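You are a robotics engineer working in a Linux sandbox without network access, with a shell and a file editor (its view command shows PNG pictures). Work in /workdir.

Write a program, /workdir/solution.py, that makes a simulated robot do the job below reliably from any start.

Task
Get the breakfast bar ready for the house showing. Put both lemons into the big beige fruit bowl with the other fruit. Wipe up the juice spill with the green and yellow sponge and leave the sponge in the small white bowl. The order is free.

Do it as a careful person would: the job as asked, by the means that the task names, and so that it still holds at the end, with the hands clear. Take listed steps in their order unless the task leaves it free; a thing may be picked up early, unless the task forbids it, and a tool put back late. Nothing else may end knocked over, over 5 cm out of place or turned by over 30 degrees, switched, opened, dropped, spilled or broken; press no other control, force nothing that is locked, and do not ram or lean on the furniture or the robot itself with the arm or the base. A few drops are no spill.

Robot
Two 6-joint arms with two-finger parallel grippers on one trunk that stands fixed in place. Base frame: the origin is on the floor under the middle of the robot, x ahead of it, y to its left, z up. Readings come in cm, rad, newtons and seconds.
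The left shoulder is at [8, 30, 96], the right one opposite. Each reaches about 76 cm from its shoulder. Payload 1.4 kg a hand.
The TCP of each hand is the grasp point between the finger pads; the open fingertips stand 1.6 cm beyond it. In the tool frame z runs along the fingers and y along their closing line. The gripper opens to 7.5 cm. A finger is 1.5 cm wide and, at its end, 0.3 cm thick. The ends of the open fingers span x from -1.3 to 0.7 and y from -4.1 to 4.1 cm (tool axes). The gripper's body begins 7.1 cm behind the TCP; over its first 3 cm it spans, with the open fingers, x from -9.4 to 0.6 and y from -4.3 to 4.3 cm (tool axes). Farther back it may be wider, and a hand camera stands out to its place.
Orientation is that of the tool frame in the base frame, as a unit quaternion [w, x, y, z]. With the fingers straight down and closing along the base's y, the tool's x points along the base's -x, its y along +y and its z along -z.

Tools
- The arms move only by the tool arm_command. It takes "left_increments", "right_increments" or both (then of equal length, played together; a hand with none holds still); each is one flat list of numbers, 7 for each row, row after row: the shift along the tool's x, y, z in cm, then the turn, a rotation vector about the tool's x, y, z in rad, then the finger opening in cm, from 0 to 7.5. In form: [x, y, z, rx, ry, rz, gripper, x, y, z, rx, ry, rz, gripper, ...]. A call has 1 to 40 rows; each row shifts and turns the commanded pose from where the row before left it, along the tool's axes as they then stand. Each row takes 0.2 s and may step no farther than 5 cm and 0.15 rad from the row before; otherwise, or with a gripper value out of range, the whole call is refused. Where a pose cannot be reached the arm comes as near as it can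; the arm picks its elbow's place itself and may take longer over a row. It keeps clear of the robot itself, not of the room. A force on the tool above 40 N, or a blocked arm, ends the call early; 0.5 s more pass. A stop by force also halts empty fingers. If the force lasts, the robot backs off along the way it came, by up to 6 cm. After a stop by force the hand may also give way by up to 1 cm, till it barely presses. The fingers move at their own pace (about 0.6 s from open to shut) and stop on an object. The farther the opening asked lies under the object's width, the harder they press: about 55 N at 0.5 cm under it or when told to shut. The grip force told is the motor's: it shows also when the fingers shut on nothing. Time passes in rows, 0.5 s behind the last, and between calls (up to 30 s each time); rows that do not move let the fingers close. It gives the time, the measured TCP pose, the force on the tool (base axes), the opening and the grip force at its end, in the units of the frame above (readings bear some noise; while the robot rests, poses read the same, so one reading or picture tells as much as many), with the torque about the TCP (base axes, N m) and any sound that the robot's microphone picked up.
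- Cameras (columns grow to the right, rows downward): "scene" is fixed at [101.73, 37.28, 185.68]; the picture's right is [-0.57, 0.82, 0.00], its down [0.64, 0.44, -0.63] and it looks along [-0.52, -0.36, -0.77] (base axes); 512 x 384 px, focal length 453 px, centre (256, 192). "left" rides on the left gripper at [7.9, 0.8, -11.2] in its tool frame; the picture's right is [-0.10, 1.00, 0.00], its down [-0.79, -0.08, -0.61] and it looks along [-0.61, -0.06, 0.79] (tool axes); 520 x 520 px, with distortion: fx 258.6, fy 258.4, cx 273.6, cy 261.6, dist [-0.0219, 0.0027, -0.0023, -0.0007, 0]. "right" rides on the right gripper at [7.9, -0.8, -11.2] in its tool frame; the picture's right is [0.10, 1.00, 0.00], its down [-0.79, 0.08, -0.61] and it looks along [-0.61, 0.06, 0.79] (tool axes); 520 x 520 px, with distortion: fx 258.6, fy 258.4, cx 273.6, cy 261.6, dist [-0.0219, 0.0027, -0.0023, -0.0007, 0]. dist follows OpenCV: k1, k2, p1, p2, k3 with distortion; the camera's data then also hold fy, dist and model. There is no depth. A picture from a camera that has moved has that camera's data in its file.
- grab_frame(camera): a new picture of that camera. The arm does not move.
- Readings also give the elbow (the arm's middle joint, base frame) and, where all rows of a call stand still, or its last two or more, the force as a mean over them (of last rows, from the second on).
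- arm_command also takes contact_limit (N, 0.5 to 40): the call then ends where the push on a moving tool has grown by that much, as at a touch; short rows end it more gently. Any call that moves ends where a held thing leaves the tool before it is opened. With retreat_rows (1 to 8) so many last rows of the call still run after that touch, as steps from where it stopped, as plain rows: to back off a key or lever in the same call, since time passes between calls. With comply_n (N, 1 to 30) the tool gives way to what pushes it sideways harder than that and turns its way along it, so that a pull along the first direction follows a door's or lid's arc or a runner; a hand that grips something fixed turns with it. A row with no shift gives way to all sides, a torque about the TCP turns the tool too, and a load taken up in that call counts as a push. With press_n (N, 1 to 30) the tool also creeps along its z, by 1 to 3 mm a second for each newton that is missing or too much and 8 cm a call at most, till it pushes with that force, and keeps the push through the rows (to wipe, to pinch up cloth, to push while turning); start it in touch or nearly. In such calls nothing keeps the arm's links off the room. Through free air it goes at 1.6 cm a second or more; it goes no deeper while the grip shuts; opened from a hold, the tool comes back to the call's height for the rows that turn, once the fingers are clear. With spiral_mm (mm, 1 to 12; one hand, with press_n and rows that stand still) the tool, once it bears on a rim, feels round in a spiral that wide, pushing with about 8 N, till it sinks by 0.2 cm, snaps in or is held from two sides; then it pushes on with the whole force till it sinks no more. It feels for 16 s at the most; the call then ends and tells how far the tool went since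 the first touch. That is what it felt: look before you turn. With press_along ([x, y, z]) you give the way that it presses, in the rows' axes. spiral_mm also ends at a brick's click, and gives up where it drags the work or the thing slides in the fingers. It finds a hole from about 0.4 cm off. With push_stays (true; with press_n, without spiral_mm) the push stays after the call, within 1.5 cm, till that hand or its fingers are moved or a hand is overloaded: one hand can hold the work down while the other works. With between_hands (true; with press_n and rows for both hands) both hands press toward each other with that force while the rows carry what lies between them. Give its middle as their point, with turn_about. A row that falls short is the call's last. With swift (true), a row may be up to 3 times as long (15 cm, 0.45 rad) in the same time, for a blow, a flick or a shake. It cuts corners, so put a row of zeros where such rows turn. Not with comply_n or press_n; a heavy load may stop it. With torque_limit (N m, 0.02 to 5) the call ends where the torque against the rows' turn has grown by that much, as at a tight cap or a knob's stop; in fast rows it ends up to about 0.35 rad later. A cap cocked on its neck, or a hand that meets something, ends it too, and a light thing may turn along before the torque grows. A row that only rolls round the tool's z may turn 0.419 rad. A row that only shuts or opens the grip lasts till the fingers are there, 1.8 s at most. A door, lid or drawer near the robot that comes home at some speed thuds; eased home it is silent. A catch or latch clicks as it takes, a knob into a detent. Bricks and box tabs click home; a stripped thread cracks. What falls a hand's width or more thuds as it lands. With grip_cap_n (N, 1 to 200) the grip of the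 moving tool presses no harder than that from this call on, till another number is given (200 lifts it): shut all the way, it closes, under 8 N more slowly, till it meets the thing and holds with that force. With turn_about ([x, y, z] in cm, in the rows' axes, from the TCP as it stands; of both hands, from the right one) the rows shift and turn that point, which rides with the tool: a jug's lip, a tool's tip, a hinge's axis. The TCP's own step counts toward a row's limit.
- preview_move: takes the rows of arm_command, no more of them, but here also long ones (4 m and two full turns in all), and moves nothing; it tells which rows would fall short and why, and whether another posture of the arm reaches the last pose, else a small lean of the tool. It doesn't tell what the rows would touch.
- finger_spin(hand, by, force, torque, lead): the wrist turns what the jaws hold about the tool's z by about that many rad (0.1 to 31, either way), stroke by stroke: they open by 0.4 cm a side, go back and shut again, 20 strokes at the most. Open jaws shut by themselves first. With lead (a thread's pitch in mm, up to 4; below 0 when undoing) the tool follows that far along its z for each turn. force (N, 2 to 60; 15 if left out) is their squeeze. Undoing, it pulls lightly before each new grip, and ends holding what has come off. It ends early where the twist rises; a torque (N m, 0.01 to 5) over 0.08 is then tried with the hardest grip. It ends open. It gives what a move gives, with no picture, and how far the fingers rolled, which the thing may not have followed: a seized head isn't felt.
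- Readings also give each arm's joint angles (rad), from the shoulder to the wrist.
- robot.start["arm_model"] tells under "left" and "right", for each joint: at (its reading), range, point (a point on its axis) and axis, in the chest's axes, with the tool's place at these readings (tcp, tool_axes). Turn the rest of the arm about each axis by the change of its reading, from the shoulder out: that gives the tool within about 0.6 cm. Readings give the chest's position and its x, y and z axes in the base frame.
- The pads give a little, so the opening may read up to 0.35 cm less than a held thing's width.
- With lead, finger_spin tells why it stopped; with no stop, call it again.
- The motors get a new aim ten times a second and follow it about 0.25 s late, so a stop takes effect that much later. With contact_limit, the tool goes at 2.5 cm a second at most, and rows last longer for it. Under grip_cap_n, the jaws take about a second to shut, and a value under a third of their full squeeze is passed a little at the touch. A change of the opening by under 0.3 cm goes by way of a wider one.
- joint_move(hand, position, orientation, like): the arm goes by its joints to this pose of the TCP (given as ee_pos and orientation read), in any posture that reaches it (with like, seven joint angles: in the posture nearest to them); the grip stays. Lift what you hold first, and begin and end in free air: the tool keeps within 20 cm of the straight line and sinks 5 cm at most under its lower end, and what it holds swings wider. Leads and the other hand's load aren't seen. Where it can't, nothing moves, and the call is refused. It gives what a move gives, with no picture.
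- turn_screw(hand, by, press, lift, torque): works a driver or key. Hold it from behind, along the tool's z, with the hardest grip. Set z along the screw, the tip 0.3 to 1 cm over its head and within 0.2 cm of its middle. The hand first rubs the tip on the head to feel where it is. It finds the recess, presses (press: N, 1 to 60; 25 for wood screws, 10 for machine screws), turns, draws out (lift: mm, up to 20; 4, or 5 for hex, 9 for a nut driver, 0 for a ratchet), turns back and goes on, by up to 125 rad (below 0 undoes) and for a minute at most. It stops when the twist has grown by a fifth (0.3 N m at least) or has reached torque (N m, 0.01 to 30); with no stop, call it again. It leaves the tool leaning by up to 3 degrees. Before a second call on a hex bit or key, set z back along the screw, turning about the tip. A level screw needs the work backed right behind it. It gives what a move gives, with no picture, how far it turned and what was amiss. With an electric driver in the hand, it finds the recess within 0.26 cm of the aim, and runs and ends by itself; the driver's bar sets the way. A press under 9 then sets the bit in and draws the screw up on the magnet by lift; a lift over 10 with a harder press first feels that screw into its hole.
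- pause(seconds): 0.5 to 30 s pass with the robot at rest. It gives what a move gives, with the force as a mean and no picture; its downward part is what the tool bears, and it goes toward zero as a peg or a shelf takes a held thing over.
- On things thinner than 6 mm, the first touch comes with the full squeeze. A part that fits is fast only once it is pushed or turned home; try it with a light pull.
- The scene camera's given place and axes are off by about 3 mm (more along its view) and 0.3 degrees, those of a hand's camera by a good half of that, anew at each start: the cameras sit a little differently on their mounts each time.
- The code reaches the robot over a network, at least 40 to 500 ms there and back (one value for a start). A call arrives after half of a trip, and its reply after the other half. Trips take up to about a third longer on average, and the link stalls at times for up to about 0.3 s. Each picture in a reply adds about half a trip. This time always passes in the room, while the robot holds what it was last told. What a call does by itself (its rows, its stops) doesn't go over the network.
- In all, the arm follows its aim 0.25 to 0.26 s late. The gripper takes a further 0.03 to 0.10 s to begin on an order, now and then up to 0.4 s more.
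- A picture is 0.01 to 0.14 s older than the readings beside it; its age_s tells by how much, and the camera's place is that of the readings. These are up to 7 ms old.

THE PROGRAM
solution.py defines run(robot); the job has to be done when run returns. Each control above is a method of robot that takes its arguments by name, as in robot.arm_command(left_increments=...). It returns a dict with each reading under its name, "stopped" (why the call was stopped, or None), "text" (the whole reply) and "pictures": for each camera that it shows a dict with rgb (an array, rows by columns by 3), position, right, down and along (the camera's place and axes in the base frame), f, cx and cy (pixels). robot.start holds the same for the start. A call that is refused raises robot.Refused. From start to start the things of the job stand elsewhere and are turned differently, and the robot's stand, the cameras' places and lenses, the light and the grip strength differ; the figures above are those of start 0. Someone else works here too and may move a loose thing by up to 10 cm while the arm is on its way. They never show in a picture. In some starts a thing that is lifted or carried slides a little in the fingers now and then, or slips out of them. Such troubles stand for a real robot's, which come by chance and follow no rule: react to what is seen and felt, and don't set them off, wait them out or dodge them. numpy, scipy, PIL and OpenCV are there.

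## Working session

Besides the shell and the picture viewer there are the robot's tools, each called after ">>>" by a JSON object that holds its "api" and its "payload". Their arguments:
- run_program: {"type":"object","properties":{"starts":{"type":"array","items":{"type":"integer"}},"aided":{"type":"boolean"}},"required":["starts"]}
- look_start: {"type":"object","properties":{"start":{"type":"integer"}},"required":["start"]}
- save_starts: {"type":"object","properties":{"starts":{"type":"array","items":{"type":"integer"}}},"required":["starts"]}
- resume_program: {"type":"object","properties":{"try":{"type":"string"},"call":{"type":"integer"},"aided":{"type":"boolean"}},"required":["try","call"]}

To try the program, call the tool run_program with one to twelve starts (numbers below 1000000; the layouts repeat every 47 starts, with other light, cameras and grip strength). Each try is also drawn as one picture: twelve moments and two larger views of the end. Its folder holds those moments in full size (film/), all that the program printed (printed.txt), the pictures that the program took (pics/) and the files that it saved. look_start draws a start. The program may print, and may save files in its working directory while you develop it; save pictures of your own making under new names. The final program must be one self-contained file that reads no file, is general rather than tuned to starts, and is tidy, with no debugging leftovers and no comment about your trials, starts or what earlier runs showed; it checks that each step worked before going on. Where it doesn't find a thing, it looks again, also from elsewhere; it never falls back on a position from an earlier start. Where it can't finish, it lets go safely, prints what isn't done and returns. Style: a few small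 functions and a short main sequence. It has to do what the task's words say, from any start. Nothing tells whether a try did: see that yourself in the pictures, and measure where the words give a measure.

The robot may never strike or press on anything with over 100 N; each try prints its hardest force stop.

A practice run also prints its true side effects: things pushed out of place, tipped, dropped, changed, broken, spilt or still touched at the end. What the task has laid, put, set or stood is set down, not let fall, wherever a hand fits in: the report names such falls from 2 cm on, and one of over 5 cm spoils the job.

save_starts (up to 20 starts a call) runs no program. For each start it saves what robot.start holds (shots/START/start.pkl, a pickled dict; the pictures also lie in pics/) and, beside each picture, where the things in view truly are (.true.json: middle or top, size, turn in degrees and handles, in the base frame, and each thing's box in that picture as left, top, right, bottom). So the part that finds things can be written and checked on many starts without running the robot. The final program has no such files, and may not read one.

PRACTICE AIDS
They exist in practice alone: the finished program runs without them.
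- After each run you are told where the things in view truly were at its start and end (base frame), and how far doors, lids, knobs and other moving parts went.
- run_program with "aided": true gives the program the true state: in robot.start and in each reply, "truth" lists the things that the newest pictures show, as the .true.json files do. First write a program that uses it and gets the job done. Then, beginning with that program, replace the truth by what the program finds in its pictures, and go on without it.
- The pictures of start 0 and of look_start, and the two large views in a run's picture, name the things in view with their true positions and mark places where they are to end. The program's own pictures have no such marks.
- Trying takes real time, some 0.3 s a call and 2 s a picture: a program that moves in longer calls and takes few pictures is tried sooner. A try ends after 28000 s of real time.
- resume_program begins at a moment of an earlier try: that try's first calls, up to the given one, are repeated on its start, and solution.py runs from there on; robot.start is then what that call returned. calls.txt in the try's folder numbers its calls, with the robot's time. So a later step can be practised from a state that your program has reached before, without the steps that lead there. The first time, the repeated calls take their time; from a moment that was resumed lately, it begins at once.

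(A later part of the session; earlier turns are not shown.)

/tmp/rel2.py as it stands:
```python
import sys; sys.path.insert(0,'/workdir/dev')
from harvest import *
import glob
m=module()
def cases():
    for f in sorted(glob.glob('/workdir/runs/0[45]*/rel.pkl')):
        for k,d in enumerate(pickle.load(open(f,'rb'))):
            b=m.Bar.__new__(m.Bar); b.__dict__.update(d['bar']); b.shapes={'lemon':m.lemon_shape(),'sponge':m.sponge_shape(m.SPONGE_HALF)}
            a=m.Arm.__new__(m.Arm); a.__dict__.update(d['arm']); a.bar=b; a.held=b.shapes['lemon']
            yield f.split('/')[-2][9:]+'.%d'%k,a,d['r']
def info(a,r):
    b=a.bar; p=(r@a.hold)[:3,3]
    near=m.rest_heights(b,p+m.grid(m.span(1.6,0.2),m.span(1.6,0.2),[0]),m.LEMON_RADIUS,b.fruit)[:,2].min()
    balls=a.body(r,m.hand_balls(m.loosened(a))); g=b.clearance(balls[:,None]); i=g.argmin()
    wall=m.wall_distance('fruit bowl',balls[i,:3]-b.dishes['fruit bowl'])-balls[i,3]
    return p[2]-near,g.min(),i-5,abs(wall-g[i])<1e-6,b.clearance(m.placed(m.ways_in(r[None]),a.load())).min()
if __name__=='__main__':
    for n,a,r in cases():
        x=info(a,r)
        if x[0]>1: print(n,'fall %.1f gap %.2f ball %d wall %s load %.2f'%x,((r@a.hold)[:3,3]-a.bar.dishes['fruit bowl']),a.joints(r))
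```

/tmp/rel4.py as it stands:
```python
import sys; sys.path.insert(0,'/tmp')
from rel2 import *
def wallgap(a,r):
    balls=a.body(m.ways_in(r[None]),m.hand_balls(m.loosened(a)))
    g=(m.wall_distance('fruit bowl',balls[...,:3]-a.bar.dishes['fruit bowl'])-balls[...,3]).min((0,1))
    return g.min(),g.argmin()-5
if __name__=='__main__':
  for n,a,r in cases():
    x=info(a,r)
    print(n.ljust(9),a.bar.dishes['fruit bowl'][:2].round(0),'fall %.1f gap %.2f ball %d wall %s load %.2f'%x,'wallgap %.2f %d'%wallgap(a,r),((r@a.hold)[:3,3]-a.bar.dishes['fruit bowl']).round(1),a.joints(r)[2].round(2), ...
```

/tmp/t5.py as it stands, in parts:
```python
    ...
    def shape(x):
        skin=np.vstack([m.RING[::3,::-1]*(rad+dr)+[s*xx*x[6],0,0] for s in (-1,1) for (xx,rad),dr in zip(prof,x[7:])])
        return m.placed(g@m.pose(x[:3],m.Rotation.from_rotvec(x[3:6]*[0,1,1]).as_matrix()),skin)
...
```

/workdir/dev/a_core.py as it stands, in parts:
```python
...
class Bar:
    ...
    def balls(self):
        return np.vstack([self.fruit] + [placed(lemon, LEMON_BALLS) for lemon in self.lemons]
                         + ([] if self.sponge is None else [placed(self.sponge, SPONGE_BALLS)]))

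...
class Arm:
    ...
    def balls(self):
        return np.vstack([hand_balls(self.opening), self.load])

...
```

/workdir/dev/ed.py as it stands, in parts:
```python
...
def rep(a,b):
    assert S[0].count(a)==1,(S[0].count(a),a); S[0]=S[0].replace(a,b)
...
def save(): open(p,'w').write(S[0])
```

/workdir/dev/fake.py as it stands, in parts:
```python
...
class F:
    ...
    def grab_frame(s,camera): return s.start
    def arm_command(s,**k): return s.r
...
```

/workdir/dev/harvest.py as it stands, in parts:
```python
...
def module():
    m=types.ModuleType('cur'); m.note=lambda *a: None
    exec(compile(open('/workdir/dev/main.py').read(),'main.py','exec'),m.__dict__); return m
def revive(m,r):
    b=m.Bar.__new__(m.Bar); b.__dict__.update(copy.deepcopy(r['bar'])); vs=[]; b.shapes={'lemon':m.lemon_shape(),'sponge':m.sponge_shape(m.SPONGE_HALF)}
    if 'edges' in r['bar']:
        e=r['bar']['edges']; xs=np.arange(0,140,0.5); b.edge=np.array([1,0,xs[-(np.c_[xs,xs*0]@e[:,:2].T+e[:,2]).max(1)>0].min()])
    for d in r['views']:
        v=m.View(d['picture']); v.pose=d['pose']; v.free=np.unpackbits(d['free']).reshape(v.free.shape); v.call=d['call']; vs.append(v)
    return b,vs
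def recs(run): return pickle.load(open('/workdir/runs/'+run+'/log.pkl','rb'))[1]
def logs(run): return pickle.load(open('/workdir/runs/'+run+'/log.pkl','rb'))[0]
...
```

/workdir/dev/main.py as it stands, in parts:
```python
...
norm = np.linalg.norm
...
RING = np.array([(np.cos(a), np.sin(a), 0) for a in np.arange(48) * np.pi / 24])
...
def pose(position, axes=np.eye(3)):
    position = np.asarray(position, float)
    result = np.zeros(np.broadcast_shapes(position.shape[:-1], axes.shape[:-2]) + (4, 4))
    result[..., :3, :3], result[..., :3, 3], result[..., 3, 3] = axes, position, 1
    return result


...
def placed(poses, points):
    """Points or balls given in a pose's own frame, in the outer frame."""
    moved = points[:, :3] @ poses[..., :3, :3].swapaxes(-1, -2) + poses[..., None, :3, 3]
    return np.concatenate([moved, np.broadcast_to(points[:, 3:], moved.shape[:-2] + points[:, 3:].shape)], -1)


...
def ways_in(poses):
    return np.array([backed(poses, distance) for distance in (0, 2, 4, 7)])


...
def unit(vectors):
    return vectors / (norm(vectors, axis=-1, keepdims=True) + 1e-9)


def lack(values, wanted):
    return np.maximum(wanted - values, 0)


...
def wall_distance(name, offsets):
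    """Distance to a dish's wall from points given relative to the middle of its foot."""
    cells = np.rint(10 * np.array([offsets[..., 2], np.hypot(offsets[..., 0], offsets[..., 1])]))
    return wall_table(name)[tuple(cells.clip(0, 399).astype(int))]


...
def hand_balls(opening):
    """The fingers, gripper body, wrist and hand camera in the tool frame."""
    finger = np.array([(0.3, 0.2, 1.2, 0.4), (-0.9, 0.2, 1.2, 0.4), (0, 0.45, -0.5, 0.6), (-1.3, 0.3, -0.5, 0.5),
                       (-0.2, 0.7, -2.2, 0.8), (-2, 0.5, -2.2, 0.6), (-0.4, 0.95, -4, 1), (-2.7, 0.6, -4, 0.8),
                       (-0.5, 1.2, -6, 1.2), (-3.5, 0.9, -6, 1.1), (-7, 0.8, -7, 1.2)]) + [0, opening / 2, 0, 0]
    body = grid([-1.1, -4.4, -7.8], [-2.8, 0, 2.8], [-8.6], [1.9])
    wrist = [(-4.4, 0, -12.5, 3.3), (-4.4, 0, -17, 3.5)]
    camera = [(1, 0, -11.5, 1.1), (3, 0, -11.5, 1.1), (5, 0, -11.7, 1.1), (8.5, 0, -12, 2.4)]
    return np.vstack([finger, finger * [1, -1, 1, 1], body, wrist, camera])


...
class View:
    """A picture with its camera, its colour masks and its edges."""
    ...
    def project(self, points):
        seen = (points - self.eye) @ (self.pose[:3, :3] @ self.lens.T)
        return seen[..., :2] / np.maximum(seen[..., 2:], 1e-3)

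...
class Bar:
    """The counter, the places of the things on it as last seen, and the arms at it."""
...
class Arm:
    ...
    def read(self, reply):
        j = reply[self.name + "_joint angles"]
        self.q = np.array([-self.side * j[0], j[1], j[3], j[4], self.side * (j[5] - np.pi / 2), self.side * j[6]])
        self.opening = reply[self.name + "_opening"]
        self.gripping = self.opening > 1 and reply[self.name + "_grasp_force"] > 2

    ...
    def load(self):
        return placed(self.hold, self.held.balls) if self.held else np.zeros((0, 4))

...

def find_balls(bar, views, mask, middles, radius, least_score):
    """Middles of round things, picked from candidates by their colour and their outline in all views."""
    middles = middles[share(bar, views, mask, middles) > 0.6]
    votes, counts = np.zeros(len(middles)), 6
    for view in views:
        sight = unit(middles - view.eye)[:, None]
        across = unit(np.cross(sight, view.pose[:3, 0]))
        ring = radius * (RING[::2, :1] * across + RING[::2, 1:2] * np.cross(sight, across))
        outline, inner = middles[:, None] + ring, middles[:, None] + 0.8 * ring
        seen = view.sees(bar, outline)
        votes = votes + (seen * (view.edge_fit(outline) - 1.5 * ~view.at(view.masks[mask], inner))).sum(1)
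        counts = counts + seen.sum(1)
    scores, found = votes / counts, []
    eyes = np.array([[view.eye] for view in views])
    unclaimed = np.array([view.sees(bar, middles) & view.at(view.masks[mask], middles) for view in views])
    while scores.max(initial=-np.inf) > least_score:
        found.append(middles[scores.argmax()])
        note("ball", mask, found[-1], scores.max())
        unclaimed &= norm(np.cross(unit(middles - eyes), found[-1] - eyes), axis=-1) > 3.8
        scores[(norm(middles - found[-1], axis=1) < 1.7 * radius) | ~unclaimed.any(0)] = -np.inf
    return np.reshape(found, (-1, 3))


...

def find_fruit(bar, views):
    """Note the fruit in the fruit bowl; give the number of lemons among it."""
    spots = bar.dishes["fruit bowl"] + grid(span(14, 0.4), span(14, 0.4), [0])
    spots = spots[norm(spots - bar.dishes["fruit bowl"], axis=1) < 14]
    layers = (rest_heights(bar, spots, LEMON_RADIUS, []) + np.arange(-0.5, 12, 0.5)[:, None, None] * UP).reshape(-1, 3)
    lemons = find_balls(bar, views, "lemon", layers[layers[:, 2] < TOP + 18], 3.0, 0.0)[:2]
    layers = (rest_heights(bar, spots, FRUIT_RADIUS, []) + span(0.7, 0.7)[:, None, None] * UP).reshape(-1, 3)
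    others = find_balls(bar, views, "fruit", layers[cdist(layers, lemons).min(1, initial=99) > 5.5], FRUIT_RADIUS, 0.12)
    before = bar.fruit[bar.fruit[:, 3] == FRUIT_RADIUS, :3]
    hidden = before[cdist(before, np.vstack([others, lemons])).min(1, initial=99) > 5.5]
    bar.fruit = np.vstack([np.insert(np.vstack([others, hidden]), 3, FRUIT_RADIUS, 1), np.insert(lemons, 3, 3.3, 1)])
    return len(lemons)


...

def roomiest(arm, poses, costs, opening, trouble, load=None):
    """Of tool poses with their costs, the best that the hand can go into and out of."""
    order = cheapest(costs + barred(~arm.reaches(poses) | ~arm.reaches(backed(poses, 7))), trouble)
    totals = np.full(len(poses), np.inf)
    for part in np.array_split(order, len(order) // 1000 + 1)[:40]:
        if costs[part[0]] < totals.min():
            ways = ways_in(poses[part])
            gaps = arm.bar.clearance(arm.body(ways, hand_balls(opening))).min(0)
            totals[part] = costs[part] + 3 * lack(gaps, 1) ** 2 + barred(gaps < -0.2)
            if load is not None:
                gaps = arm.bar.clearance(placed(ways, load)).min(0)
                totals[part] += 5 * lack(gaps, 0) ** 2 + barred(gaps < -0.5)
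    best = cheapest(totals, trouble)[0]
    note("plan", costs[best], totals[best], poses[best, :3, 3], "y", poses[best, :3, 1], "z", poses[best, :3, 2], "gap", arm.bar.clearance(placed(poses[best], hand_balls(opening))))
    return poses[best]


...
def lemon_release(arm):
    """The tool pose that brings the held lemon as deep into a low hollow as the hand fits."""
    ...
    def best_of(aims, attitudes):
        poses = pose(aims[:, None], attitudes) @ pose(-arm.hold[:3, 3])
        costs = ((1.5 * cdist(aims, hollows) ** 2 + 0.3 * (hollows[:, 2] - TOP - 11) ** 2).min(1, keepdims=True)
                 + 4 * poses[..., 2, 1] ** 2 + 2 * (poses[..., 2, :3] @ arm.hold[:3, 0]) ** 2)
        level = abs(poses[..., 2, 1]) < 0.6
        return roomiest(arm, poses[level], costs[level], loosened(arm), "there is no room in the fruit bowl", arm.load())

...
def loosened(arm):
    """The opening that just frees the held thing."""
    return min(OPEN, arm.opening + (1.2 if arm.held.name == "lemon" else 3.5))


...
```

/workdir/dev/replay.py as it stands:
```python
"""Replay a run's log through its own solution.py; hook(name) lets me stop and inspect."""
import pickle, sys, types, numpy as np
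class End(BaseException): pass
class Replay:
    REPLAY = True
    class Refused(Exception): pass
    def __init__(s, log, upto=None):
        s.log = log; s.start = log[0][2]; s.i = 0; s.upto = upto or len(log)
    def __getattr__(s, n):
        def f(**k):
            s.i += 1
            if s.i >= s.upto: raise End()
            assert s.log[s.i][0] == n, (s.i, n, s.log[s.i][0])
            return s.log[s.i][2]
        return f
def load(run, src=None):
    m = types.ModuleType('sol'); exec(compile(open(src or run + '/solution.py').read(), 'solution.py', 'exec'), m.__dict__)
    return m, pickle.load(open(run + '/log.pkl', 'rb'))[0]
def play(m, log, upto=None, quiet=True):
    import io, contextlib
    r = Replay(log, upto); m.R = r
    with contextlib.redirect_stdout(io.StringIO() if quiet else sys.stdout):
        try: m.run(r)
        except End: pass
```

View /tmp/m.png

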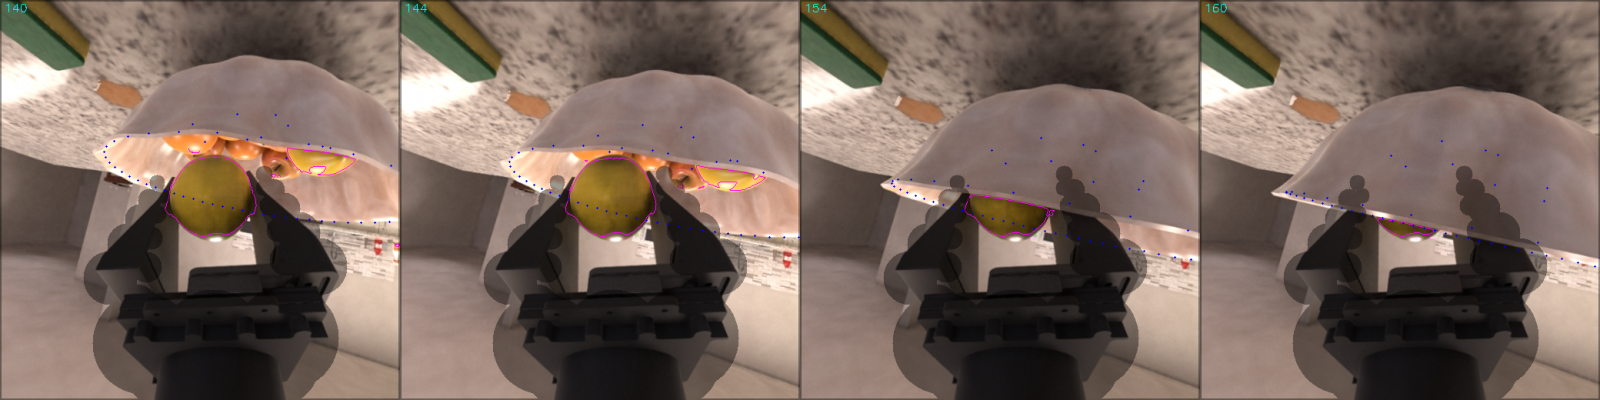

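```bash
cd /workdir; cat > solution.py <<'E'
import numpy as np
from scipy.spatial.transform import Rotation
def run(robot):
    r = robot.start
    show = lambda r: print({k[5:]: r[k] for k in r if k.startswith("left_") and "elbow" not in k})
    show(r)
    for d in ([0, 0, 0], [0, 0, 2], [0, 0, 2], [0, 0, 2]):
        R = Rotation.from_quat(np.roll(r["left_orientation"], -1)).as_matrix()
        r = robot.arm_command(left_increments=[*(R.T @ d / 3), 0, 0, 0, 6.44] * 3)
        show(r)
        robot.grab_frame(camera="left")
        s = robot.grab_frame(camera="scene")
        print([(t["name"], t["centre"], t["tilt"]) for t in s.get("truth", []) if t["name"][:5] in ("fruit", "lemon")])
E
```

```text
(no output)
```

>>> {"api": "resume_program", "payload": {"try": "044_start32", "call": 146, "aided": true}}

```text
start 32: the program ran to its end; ended at 219 s after 12 calls; force stops 0; side effects: sponge was laid on the spill, not wiped over it; picture: runs/051_start32/film.png
truly, at the start (base frame, cm): lemon middle [55.2, 38.7, 96.2], turned 63.0 degrees; fruit bowl middle [67.0, 6.0, 100.5], turned 90.0 degrees; lemon middle [64.5, 36.8, 95.8], turned 140.0 degrees; sponge middle [52.4, -19.4, 94.1]; cereal bowl middle [50.7, -41.9, 95.9], turned 9.0 degrees; side plate middle [61.0, 36.0, 93.5], turned 90.0 degrees; orange middle [59.2, -0.5, 101.8], turned 22.0 degrees
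truly, at the end (base frame, cm): lemon middle [56.6, 13.5, 104.1], turned 46.0 degrees; fruit bowl middle [67.0, 6.0, 100.5], turned 90.0 degrees; lemon middle [54.9, 4.3, 103.3], turned 115.0 degrees; sponge middle [52.4, -19.4, 94.1]; cereal bowl middle [50.7, -41.9, 95.9], turned 9.0 degrees; orange middle [59.2, -0.6, 101.7], turned 22.0 degrees; apple middle [59.5, 8.8, 100.0], turned -153.0 degrees; orange middle [63.5, 3.4, 97.5], turned 132.0 degrees; orange middle [63.1, 15.2, 101.6], turned -50.0 degrees; orange middle [66.0, 10.4, 97.7], turned 88.0 degrees; apple middle [68.0, -1.9, 99.6], turned -101.0 degrees; orange middle [70.8, 4.4, 97.6], turned 167.0 degrees; apple middle [73.0, 11.3, 99.4], turned -50.0 degrees; side plate middle [61.0, 36.0, 93.5], turned 90.0 degrees
{'ee_pos': [54.98, 4.2, 103.73], 'orientation': [0.34, 0.039, 0.924, -0.173], 'ft_force': [0.4, 0.3, 2.5], 'mean force': [0.56, 0.11, 1.48], 'wrist_torque': [0.27, 0.16, -0.05], 'opening': 6.44, 'grasp_force': 0.1, 'joint angles': [0.442, 0.597, 0.0, 0.984, 0.78, 1.52, 0.377]}
{'ee_pos': [54.98, 4.2, 103.73], 'orientation': [0.34, 0.039, 0.924, -0.173], 'ft_force': [0.9, -0.3, 2.6], 'mean force': [0.36, 0.25, 1.52], 'wrist_torque': [0.25, 0.12, -0.04], 'opening': 6.44, 'grasp_force': 0.0, 'joint angles': [0.442, 0.597, 0.0, 0.984, 0.78, 1.52, 0.377]}
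[('lemon', [56.6, 13.5, 104.1], 54), ('fruit bowl', [67.0, 6.0, 100.5], 0), ('lemon', [55.1, 4.4, 103.5], 105)]
{'ee_pos': [54.76, 4.23, 103.47], 'orientation': [0.314, 0.039, 0.935, -0.162], 'ft_force': [-5.9, 3.7, -7.9], 'wrist_torque': [-0.08, 0.0, -0.19], 'opening': 6.44, 'grasp_force': 0.5, 'joint angles': [0.442, 0.66, 0.0, 0.859, 0.899, 1.52, 0.377]}
[('lemon', [56.7, 13.5, 104.1], 54), ('fruit bowl', [67.0, 6.0, 100.5], 0), ('lemon', [55.0, 4.5, 103.1], 111)]
{'ee_pos': [54.54, 4.33, 103.26], 'orientation': [0.289, 0.039, 0.944, -0.154], 'ft_force': [-2.9, 3.0, -11.1], 'wrist_torque': [-0.5, -0.16, -0.27], 'opening': 6.46, 'grasp_force': 0.6, 'joint angles': [0.44, 0.737, 0.0, 0.707, 1.031, 1.515, 0.377]}
[('lemon', [56.7, 13.5, 104.1], 54), ('fruit bowl', [67.0, 6.0, 100.5], 0), ('lemon', [55.0, 4.6, 102.9], 114)]
{'ee_pos': [53.89, 4.57, 108.42], 'orientation': [0.309, 0.038, 0.936, -0.166], 'ft_force': [-2.6, 0.7, -0.1], 'wrist_torque': [-0.04, -0.08, -0.02], 'opening': 6.44, 'grasp_force': 0.2, 'joint angles': [0.438, 0.845, 0.0, 0.298, 1.283, 1.508, 0.38]}
[('lemon', [56.6, 13.5, 104.1], 54), ('fruit bowl', [67.0, 6.0, 100.5], 0), ('lemon', [54.9, 4.3, 103.3], 113)]
```

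```bash
cd /workdir; ls runs/051_start32/pics | tail -20 | tr '\n' ' '; python - <<'E'
import cv2,glob,numpy as np
L=sorted(glob.glob('runs/051_start32/pics/*left.png'))[-4:]; S=sorted(glob.glob('runs/051_start32/pics/*scene.png'))[-4:]
import json
d=json.load(open(S[0][:-3]+'json')); p=np.array([55,4.3,106])-d['position']; z=p@d['along']; u=int(256+d['f']*(p@d['right'])/z); v=int(192+d['f']*(p@d['down'])/z)
a=np.hstack([cv2.resize(cv2.imread(f),(400,400)) for f in L]); b=np.hstack([cv2.resize(cv2.imread(f)[v-50:v+50,u-50:u+50],(400,400),interpolation=cv2.INTER_CUBIC) for f in S])
cv2.imwrite('/tmp/m.png',np.vstack([a,b]))
E
```

```text
176_left.json 176_left.png 177_scene.json 177_scene.png 179_left.json 179_left.png 180_scene.json 180_scene.png 182_left.json 182_left.png 183_scene.json 183_scene.png 185_left.json 185_left.png 186_scene.json 186_scene.png 
```

View /tmp/m.png

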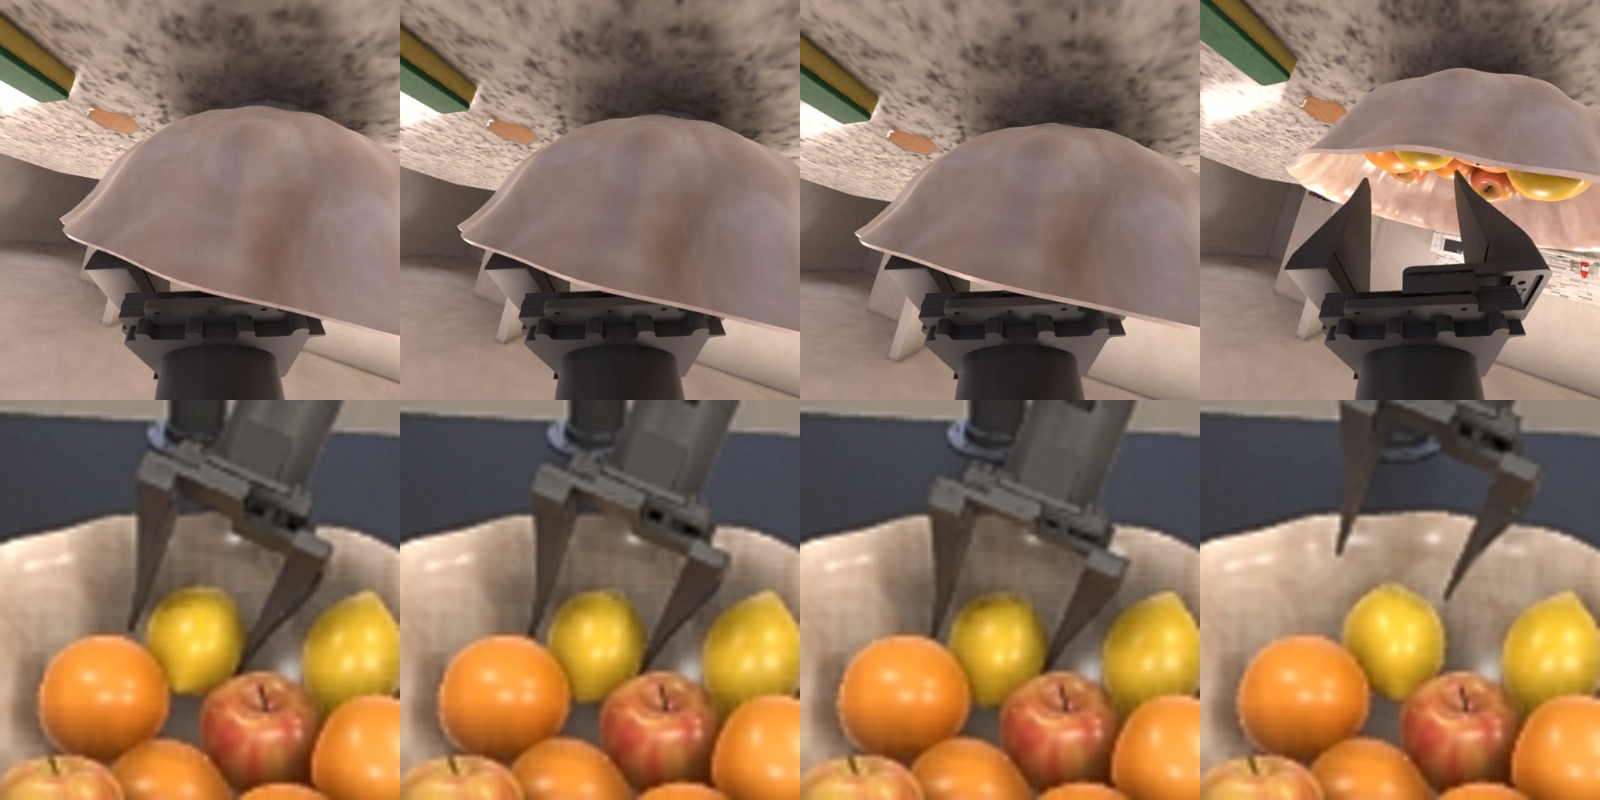

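```bash
cd /workdir; cat > /tmp/corner.py <<'E'
import sys; sys.path.insert(0,'/workdir/dev')
from harvest import *
import cv2
m=module(); ims=[]
def tool(r,h): return m.pose(r[h+'_ee_pos'],m.Rotation.from_quat(np.roll(r[h+'_orientation'],-1)).as_matrix())
for run,h in(('050_start32','left'),('050_start33','right')):
    L=logs(run); got={}
    for i,(n,k,r) in enumerate(L):
        if n=='grab_frame' and k['camera']==h:
            p=L[i-1][2]; o=p[h+'_opening']; got.setdefault(o>7,[]).append((r,p,o))
    for key,j in((True,3),(False,0)):
        r,p,o=got[key][j]; v=m.View(r['pictures'][h]); v.pose=np.linalg.inv(tool(p,h))@v.pose
        im=cv2.resize((255*(v.rgb/255)**0.6).astype(np.uint8),None,fx=2,fy=2,interpolation=cv2.INTER_CUBIC)
        for s in(1,-1):
            P=np.array([(0.7,0.35,1.6),(0.6,2.4,-6.3),(0.6,2.4,-7.1),(-9,2.4,-7.1)]); P[:,1]=s*(P[:,1]+o/2)
            cv2.polylines(im,[(2*v.project(P)).astype(np.int32)],False,(255,0,0),1)
            for q in 2*v.project(P): cv2.circle(im,q.astype(int).tolist(),3,(255,0,0),-1)
        for b in m.hand_balls(o)[:31]:
            s=m.unit(b[:3]-v.eye); u=m.unit(np.cross(s,[0,1,0])); c=b[:3]+b[3]*(m.RING[:,:1]*u+m.RING[:,1:2]*np.cross(s,u))
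            if b[0]>-1.2: cv2.polylines(im,[(2*v.project(c)).astype(np.int32)],True,(0,255,0),1)
        ims.append(im[400:1000,100:1040]); print(o,v.eye)
cv2.imwrite('/tmp/m.png',np.vstack([np.hstack(ims[:2]),np.hstack(ims[2:])])[...,::-1])
E
python /tmp/corner.py
```

```text
7.5 [  7.95   0.76 -11.34]
5.17 [  7.88   0.8  -11.36]
7.49 [  8.    -0.73 -11.11]
4.22 [  7.96  -0.61 -11.1 ]
```

View /tmp/m.png

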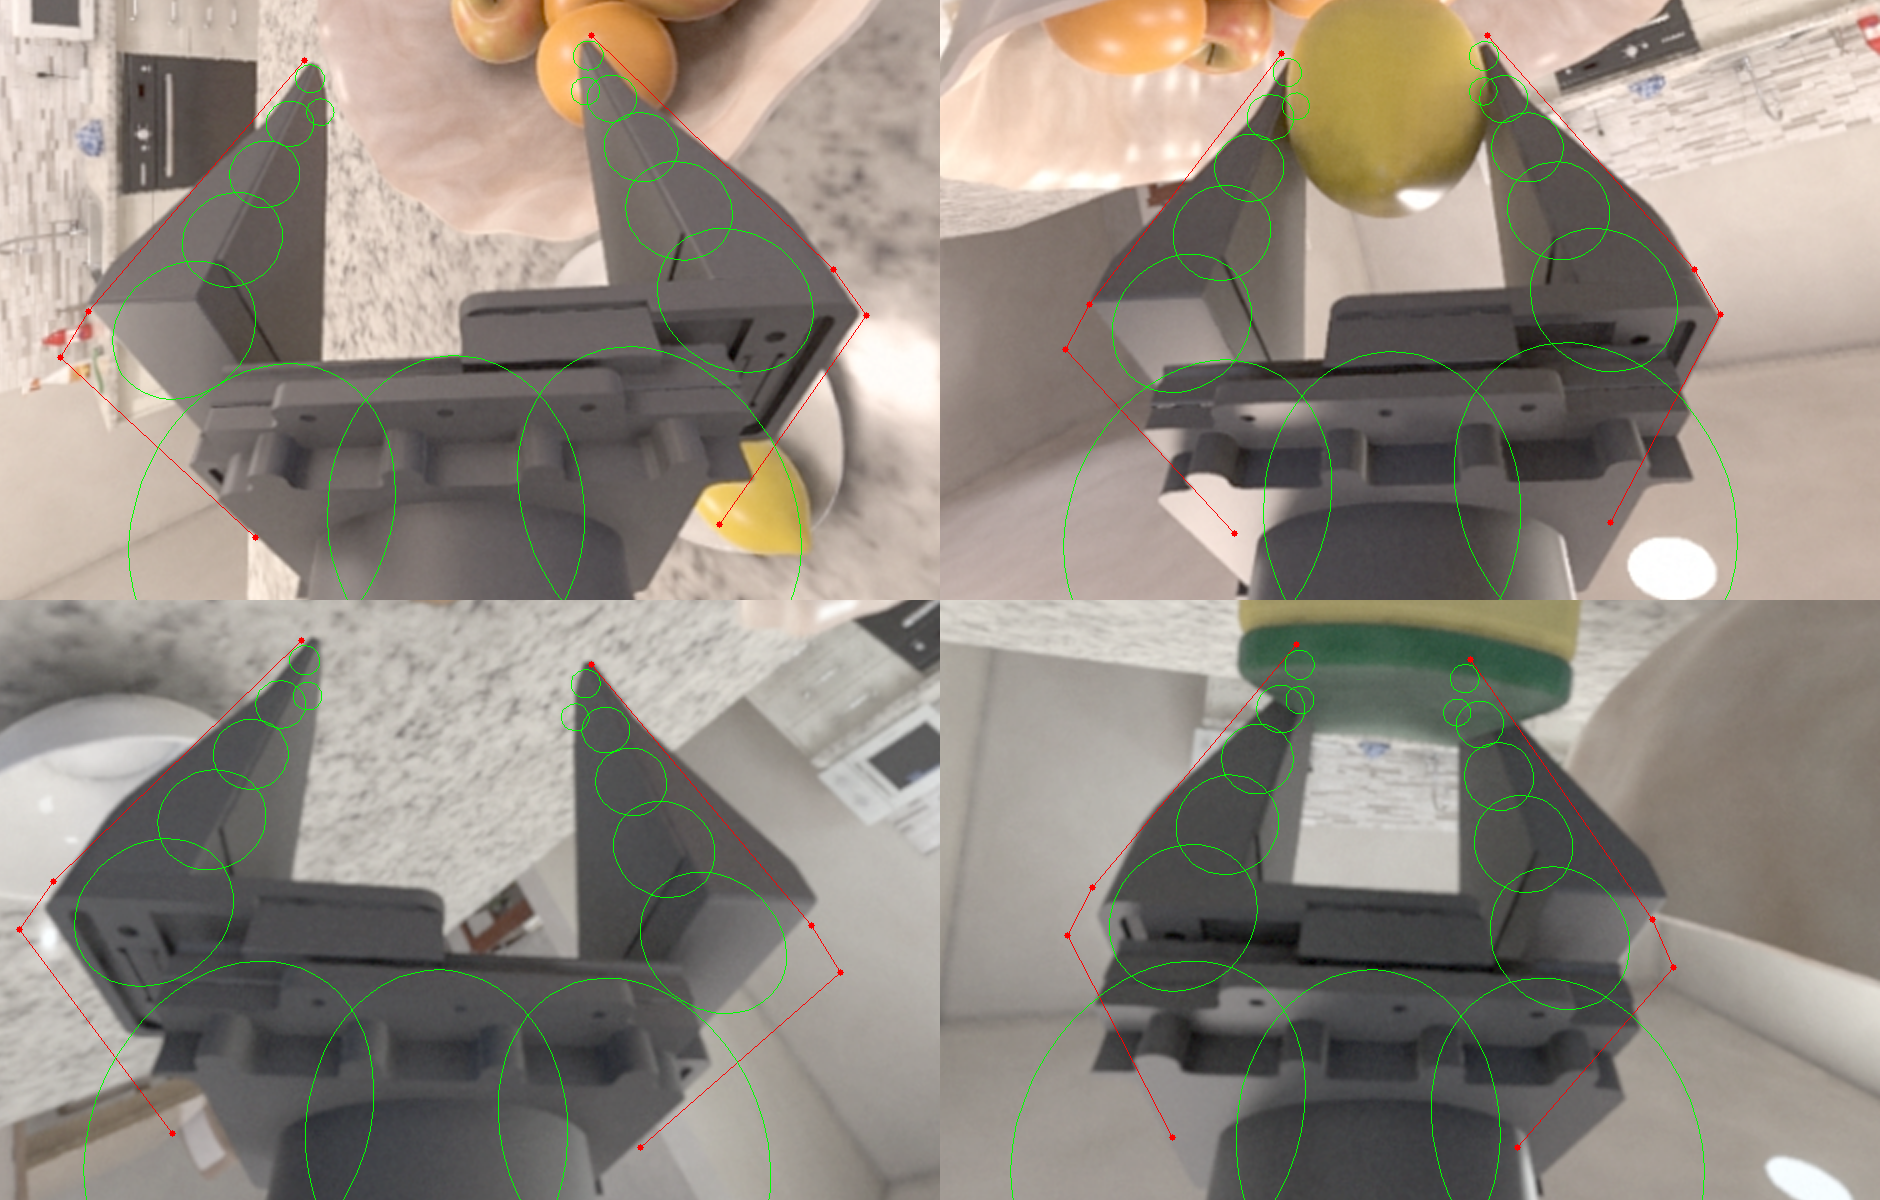

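```bash
cd /workdir; cat dev/ed.py; cat > /tmp/e.py <<'E'
from ed import *
rep("""                       (-0.5, 1.2, -6, 1.2), (-3.5, 0.9, -6, 1.1), (-7, 0.8, -7, 1.2)]) + [0, opening / 2, 0, 0]""",
"""                       (-0.5, 1.2, -6, 1.2), (-3.5, 0.9, -6, 1.1), (-7, 0.8, -7, 1.2), (0.3, 1.15, -2.9, 0.4),
                       (0.3, 1.65, -4.6, 0.4), (0.3, 2.1, -6.4, 0.4)]) + [0, opening / 2, 0, 0]""")
save()
E
cd dev; PYTHONPATH=. python /tmp/e.py; cd ..
cat > /tmp/rel6.py <<'E'
import sys; sys.path.insert(0,'/tmp')
from rel4 import *
from scipy.spatial.distance import cdist
def stats(a,r):
    b=a.bar; H=m.placed(m.ways_in(r[None]),m.hand_balls(m.loosened(a))).reshape(-1,4); Ld=m.placed(m.ways_in(r[None]),a.load()).reshape(-1,4)
    fg=lambda B:(cdist(B[:,:3],b.fruit[:,:3])-B[:,3:]-b.fruit[:,3]).min()
    return info(a,r)[0],wallgap(a,r)[0],fg(H),fg(Ld),(m.wall_distance('fruit bowl',Ld[:,:3]-b.dishes['fruit bowl'])-Ld[:,3]).min()
def report(tag,S):
    S=np.array(S); print(tag,len(S),*['\n   '+k+' '+str(np.percentile(S[:,i],[0,10,25,50,75,90,100])) for i,k in enumerate(('fall ','wall ','fruit','loadf','loadw'))])
if __name__=='__main__':
    C=[c for c in cases() if c[1].bar.dishes['fruit bowl'][0]>60]
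    if sys.argv[1]=='log': report('logged',[stats(a,r) for n,a,r in C]); sys.exit()
    soft=float(sys.argv[1]); c0=m.Bar.clearance
    def cl(s,balls,floor=True):
        f=s.fruit
        if balls.shape[-2]>3: s.fruit=f-[0,0,0,soft]
        try: return c0(s,balls,floor)
        finally: s.fruit=f
    m.Bar.clearance=cl; S=[]
    for n,a,r in C:
        try: S.append(stats(a,m.lemon_release(a)))
        except m.Trouble: print(n,'no room')
    report(soft,S)
E
python /tmp/rel6.py log; python /tmp/rel6.py 0 > /tmp/o1 & python /tmp/rel6.py 0.4 > /tmp/o2; wait; cat /tmp/o1 /tmp/o2
```

```text
p='/workdir/dev/main.py'; S=[open(p).read()]
def rep(a,b):
    assert S[0].count(a)==1,(S[0].count(a),a); S[0]=S[0].replace(a,b)
def func(name,new,indent=''):
    import re
    s=S[0]; i=s.index('\n'+indent+'def '+name+'(')+1
    m=re.search(r'\n\n\n' if not indent else r'\n\n(    def |    @|\n)',s[i:]); j=i+m.start() if m else len(s)-1
    S[0]=s[:i]+new.strip('\n')+s[j:]
def save(): open(p,'w').write(S[0])
logged 32 
   fall  [0.66 0.9  1.1  1.6  1.84 2.25 2.43] 
   wall  [-0.28 -0.2  -0.04  0.15  0.29  0.41  0.51] 
   fruit [-0.15  0.05  0.23  0.38  0.55  0.77  0.85] 
   loadf [-0.28 -0.07 -0.04  0.18  0.46  0.69  1.04] 
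   loadw [-0.36  0.04  0.23  0.44  0.63  0.93  1.6 ]
0.0 32 
   fall  [0.56 0.76 0.85 1.13 1.35 1.72 2.43] 
   wall  [-0.2  -0.14 -0.01  0.15  0.33  0.42  0.51] 
   fruit [-0.15  0.03  0.09  0.22  0.34  0.52  0.78] 
   loadf [-0.36 -0.28 -0.19 -0.04  0.05  0.44  0.97] 
   loadw [-0.32 -0.18 -0.05  0.24  0.5   0.71  1.07]
0.4 32 
   fall  [0.6  0.72 0.86 1.11 1.29 1.72 2.56] 
   wall  [-0.15 -0.05  0.08  0.28  0.38  0.44  0.52] 
   fruit [-0.47 -0.23 -0.14 -0.09  0.04  0.17  0.67] 
   loadf [-0.37 -0.23 -0.18 -0.07  0.05  0.28  0.6 ] 
   loadw [-0.27 -0.05  0.12  0.26  0.62  0.96  1.11]
```

```bash
cd /workdir; cat > /tmp/rel7.py <<'E'
import sys; sys.path.insert(0,'/tmp')
from rel6 import *
src=open('/workdir/dev/main.py').read()
def piece(n): i=src.index('def '+n+'('); return src[i:src.index('\n\n\n',i)]
C=[c for c in cases() if c[1].bar.dishes['fruit bowl'][0]>60]
c0=m.Bar.clearance
for v in sys.argv[1:]:
    soft,w,g,hw=map(float,v.split(','))
    exec(piece('roomiest').replace('3 * lack(gaps, 1) ** 2','%f * lack(gaps, %f) ** 2'%(w,g)),m.__dict__)
    exec(piece('lemon_release').replace('1.5 * cdist(aims, hollows) ** 2','%f * cdist(aims, hollows) ** 2'%hw if hw>0 else '%f * cdist(aims, hollows) ** 3'%-hw),m.__dict__)
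    def cl(s,balls,floor=True):
        f=s.fruit
        s.fruit=f-[0,0,0,soft]
        try: return c0(s,balls,floor)
        finally: s.fruit=f
    m.Bar.clearance=cl; S=[];W=[]
    for n,a,r in C:
        try: r=m.lemon_release(a); S.append(stats(a,r)); W.append(wallgap(a,r)[1])
        except m.Trouble: print(n,'no room')
    m.Bar.clearance=c0
    report(v,S); print(np.array(W))
E
python /tmp/rel7.py 0.3,3,1,1.5 0.3,8,1,1.5 > /tmp/o1 & python /tmp/rel7.py 0.3,8,1,-0.7 0.5,8,1,-0.7 > /tmp/o2; wait; cat /tmp/o1 /tmp/o2
```

```text
0.3,3,1,1.5 32 
   fall  [0.5  0.68 0.8  0.99 1.12 1.65 2.56] 
   wall  [-0.15  0.02  0.17  0.24  0.33  0.38  0.47] 
   fruit [-0.38 -0.27 -0.12 -0.04  0.11  0.19  0.32] 
   loadf [-0.59 -0.52 -0.4  -0.22 -0.02  0.3   0.63] 
   loadw [-0.41 -0.14 -0.05  0.22  0.46  0.98  1.29]
[11 30 13 27  8 22 12  4 26 30 30 26 26 26 12 30 13 27 29 18 25 27  6 30 12 30 12 30 27 30 12 26]
0.3,8,1,1.5 32 
   fall  [0.7  0.85 1.1  1.42 1.72 2.18 3.03] 
   wall  [0.24 0.38 0.45 0.6  0.69 0.78 0.86] 
   fruit [-0.04  0.11  0.17  0.28  0.38  0.47  1.06] 
   loadf [-0.5  -0.42 -0.35 -0.06  0.28  0.7   1.13] 
   loadw [-0.16 -0.05  0.21  0.54  0.92  1.25  1.6 ]
[27 13 13 27  8 26 30  4  8 26 27 30 12 26 14  4 27 26 29 18 25 16 27 30 28 22 12 26 12 30 27 25]
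0.3,8,1,-0.7 32 
   fall  [0.7  1.09 1.14 1.22 1.61 1.71 2.56] 
   wall  [-0.15  0.22  0.37  0.53  0.65  0.71  0.91] 
   fruit [-0.23 -0.04  0.11  0.24  0.35  0.5   1.06] 
   loadf [-0.51 -0.42 -0.32 -0.13  0.2   0.54  0.95] 
   loadw [-0.18 -0.05  0.17  0.46  0.81  1.12  1.29]
[27 30 13 27  8 26 30  4 29 26 27 30 27 26 30  4 27 26 30 18 25 16 27 30 12 30 12 26 12 30 27 13]
0.5,8,1,-0.7 32 
   fall  [0.57 0.85 1.1  1.25 1.61 1.68 2.56] 
   wall  [-0.15  0.25  0.43  0.56  0.7   0.77  0.92] 
   fruit [-0.31 -0.15 -0.03  0.12  0.24  0.32  1.06] 
   loadf [-0.93 -0.71 -0.46 -0.25  0.11  0.53  0.89] 
   loadw [-0.23 -0.09  0.15  0.53  0.81  1.12  1.29]
[22 30 26 27  8 26 29  4 29 30 30 30 12 26 14  4 27 13 29 18 25 18 27 30 12 30 27 30  6 30 12 26]
```

```bash
cd /workdir; cat > /tmp/ph.py <<'E'
import sys; sys.path.insert(0,'/workdir/dev')
from harvest import *
import glob
from scipy.spatial.distance import cdist
m=module()
T=np.array([[-7.6,2.62,7.89],[6,5.03,7.46],[-8,-6.58,9.63],[1.2,-8.18,7.57],[-3.23,-2.63,5.28],[4.4,-1.78,5.19],[-4,9.02,9.25],[-0.8,4.22,5.19]])
src=open('/workdir/dev/main.py').read()
def piece(n): i=src.index('def '+n+'('); return src[i:src.index('\n\n\n',i)]
exec(piece('find_balls').replace("        unclaimed &= norm(np.cross(unit(middles - eyes), found[-1] - eyes), axis=-1) > 3.8\n",
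"""        in_line = norm(np.cross(unit(middles - eyes), found[-1] - eyes), axis=-1) < 3.8
        unclaimed &= ~in_line
        scores -= PEN * (in_line & (norm(middles - eyes, axis=-1) < norm(found[-1] - eyes, axis=-1))).sum(0)
"""),m.__dict__)
N=[]; m.note=lambda *a: N.append(a)
out=[]
for f in sorted(glob.glob('/workdir/runs/0[345]*/log.pkl'))[-72:][int(sys.argv[1])::2]:
    run=f.split('/')[-2]
    for k,r in enumerate([r for r in recs(run) if r['fn']=='find_fruit'][:3]):
        b,vs=revive(m,r)
        for pen in(0,0.05,0.1):
            m.PEN=pen; N.clear(); c=m.find_fruit(b,vs)
            B=[(a[2]-b.dishes['fruit bowl'],a[3]) for a in N if a[1]=='fruit']; d=cdist([p for p,s in B],T)
            out.append((run,k,pen,c,[a[3] for a in N if a[1]=='lemon'],[(p.round(1).tolist(),round(s,2)) for (p,s),x in zip(B,d.min(1)) if x>2.5],np.flatnonzero(d.min(0)>2.5).tolist(),[B[i][1] if d[i,j]<2.5 else 0 for j,i in enumerate(d.argmin(0))]))
pickle.dump(out,open('/tmp/ph%s.pkl'%sys.argv[1],'wb'))
E
time (OMP_NUM_THREADS=1 python /tmp/ph.py 0 & OMP_NUM_THREADS=1 python /tmp/ph.py 1; wait); python - <<'E'
import pickle,numpy as np
np.set_printoptions(precision=2,suppress=True)
O=pickle.load(open('/tmp/ph0.pkl','rb'))+pickle.load(open('/tmp/ph1.pkl','rb'))
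for pen in(0,0.05,0.1):
    X=[o for o in O if o[2]==pen]; print('pen',pen,len(X),'lemons',sum(o[3] for o in X),np.sort(sum((o[4] for o in X),[]))[:6],'misses',np.bincount(sum((o[6] for o in X if o[1]<2),[]),minlength=8),'5%',np.percentile([o[7] for o in X if o[1]<2],5,axis=0))
    for o in X:
        if o[5]: print('   ',o[0],o[1],o[5])
E
```

```text
pen 0 216 lemons 213 [0.23 0.24 0.3  0.32 0.35 0.35] misses [0 0 0 0 5 1 0 1] 5% [0.24 0.38 0.43 0.34 0.16 0.27 0.3  0.17]
    041_start413329 2 [([-7.6, 0.0, 6.9], np.float64(0.27))]
    036_start260077 2 [([-12.4, 4.8, 15.4], np.float64(0.22))]
    043_start135088 1 [([1.2, -1.2, 4.3], np.float64(0.27))]
    043_start135088 2 [([1.2, -1.2, 4.3], np.float64(0.32))]
pen 0.05 216 lemons 213 [0.23 0.24 0.3  0.32 0.35 0.35] misses [1 0 0 0 5 1 0 1] 5% [0.22 0.38 0.43 0.34 0.16 0.27 0.3  0.17]
    041_start413329 2 [([-7.6, 0.0, 6.9], np.float64(0.27))]
    036_start260077 2 [([-12.4, 5.2, 15.8], np.float64(0.15))]
    043_start135088 1 [([1.2, -1.2, 4.3], np.float64(0.27))]
    043_start135088 2 [([1.2, -1.2, 4.3], np.float64(0.32))]
pen 0.1 216 lemons 213 [0.23 0.24 0.3  0.32 0.35 0.35] misses [1 0 0 0 5 1 0 1] 5% [0.22 0.38 0.43 0.34 0.16 0.27 0.3  0.17]
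    041_start413329 2 [([-7.6, 0.0, 6.9], np.float64(0.27))]
    043_start135088 1 [([1.2, -1.2, 4.3], np.float64(0.27))]
    043_start135088 2 [([1.2, -1.2, 4.3], np.float64(0.32))]
real	5m57.261s
user	11m4.688s
sys	0m26.557s
```

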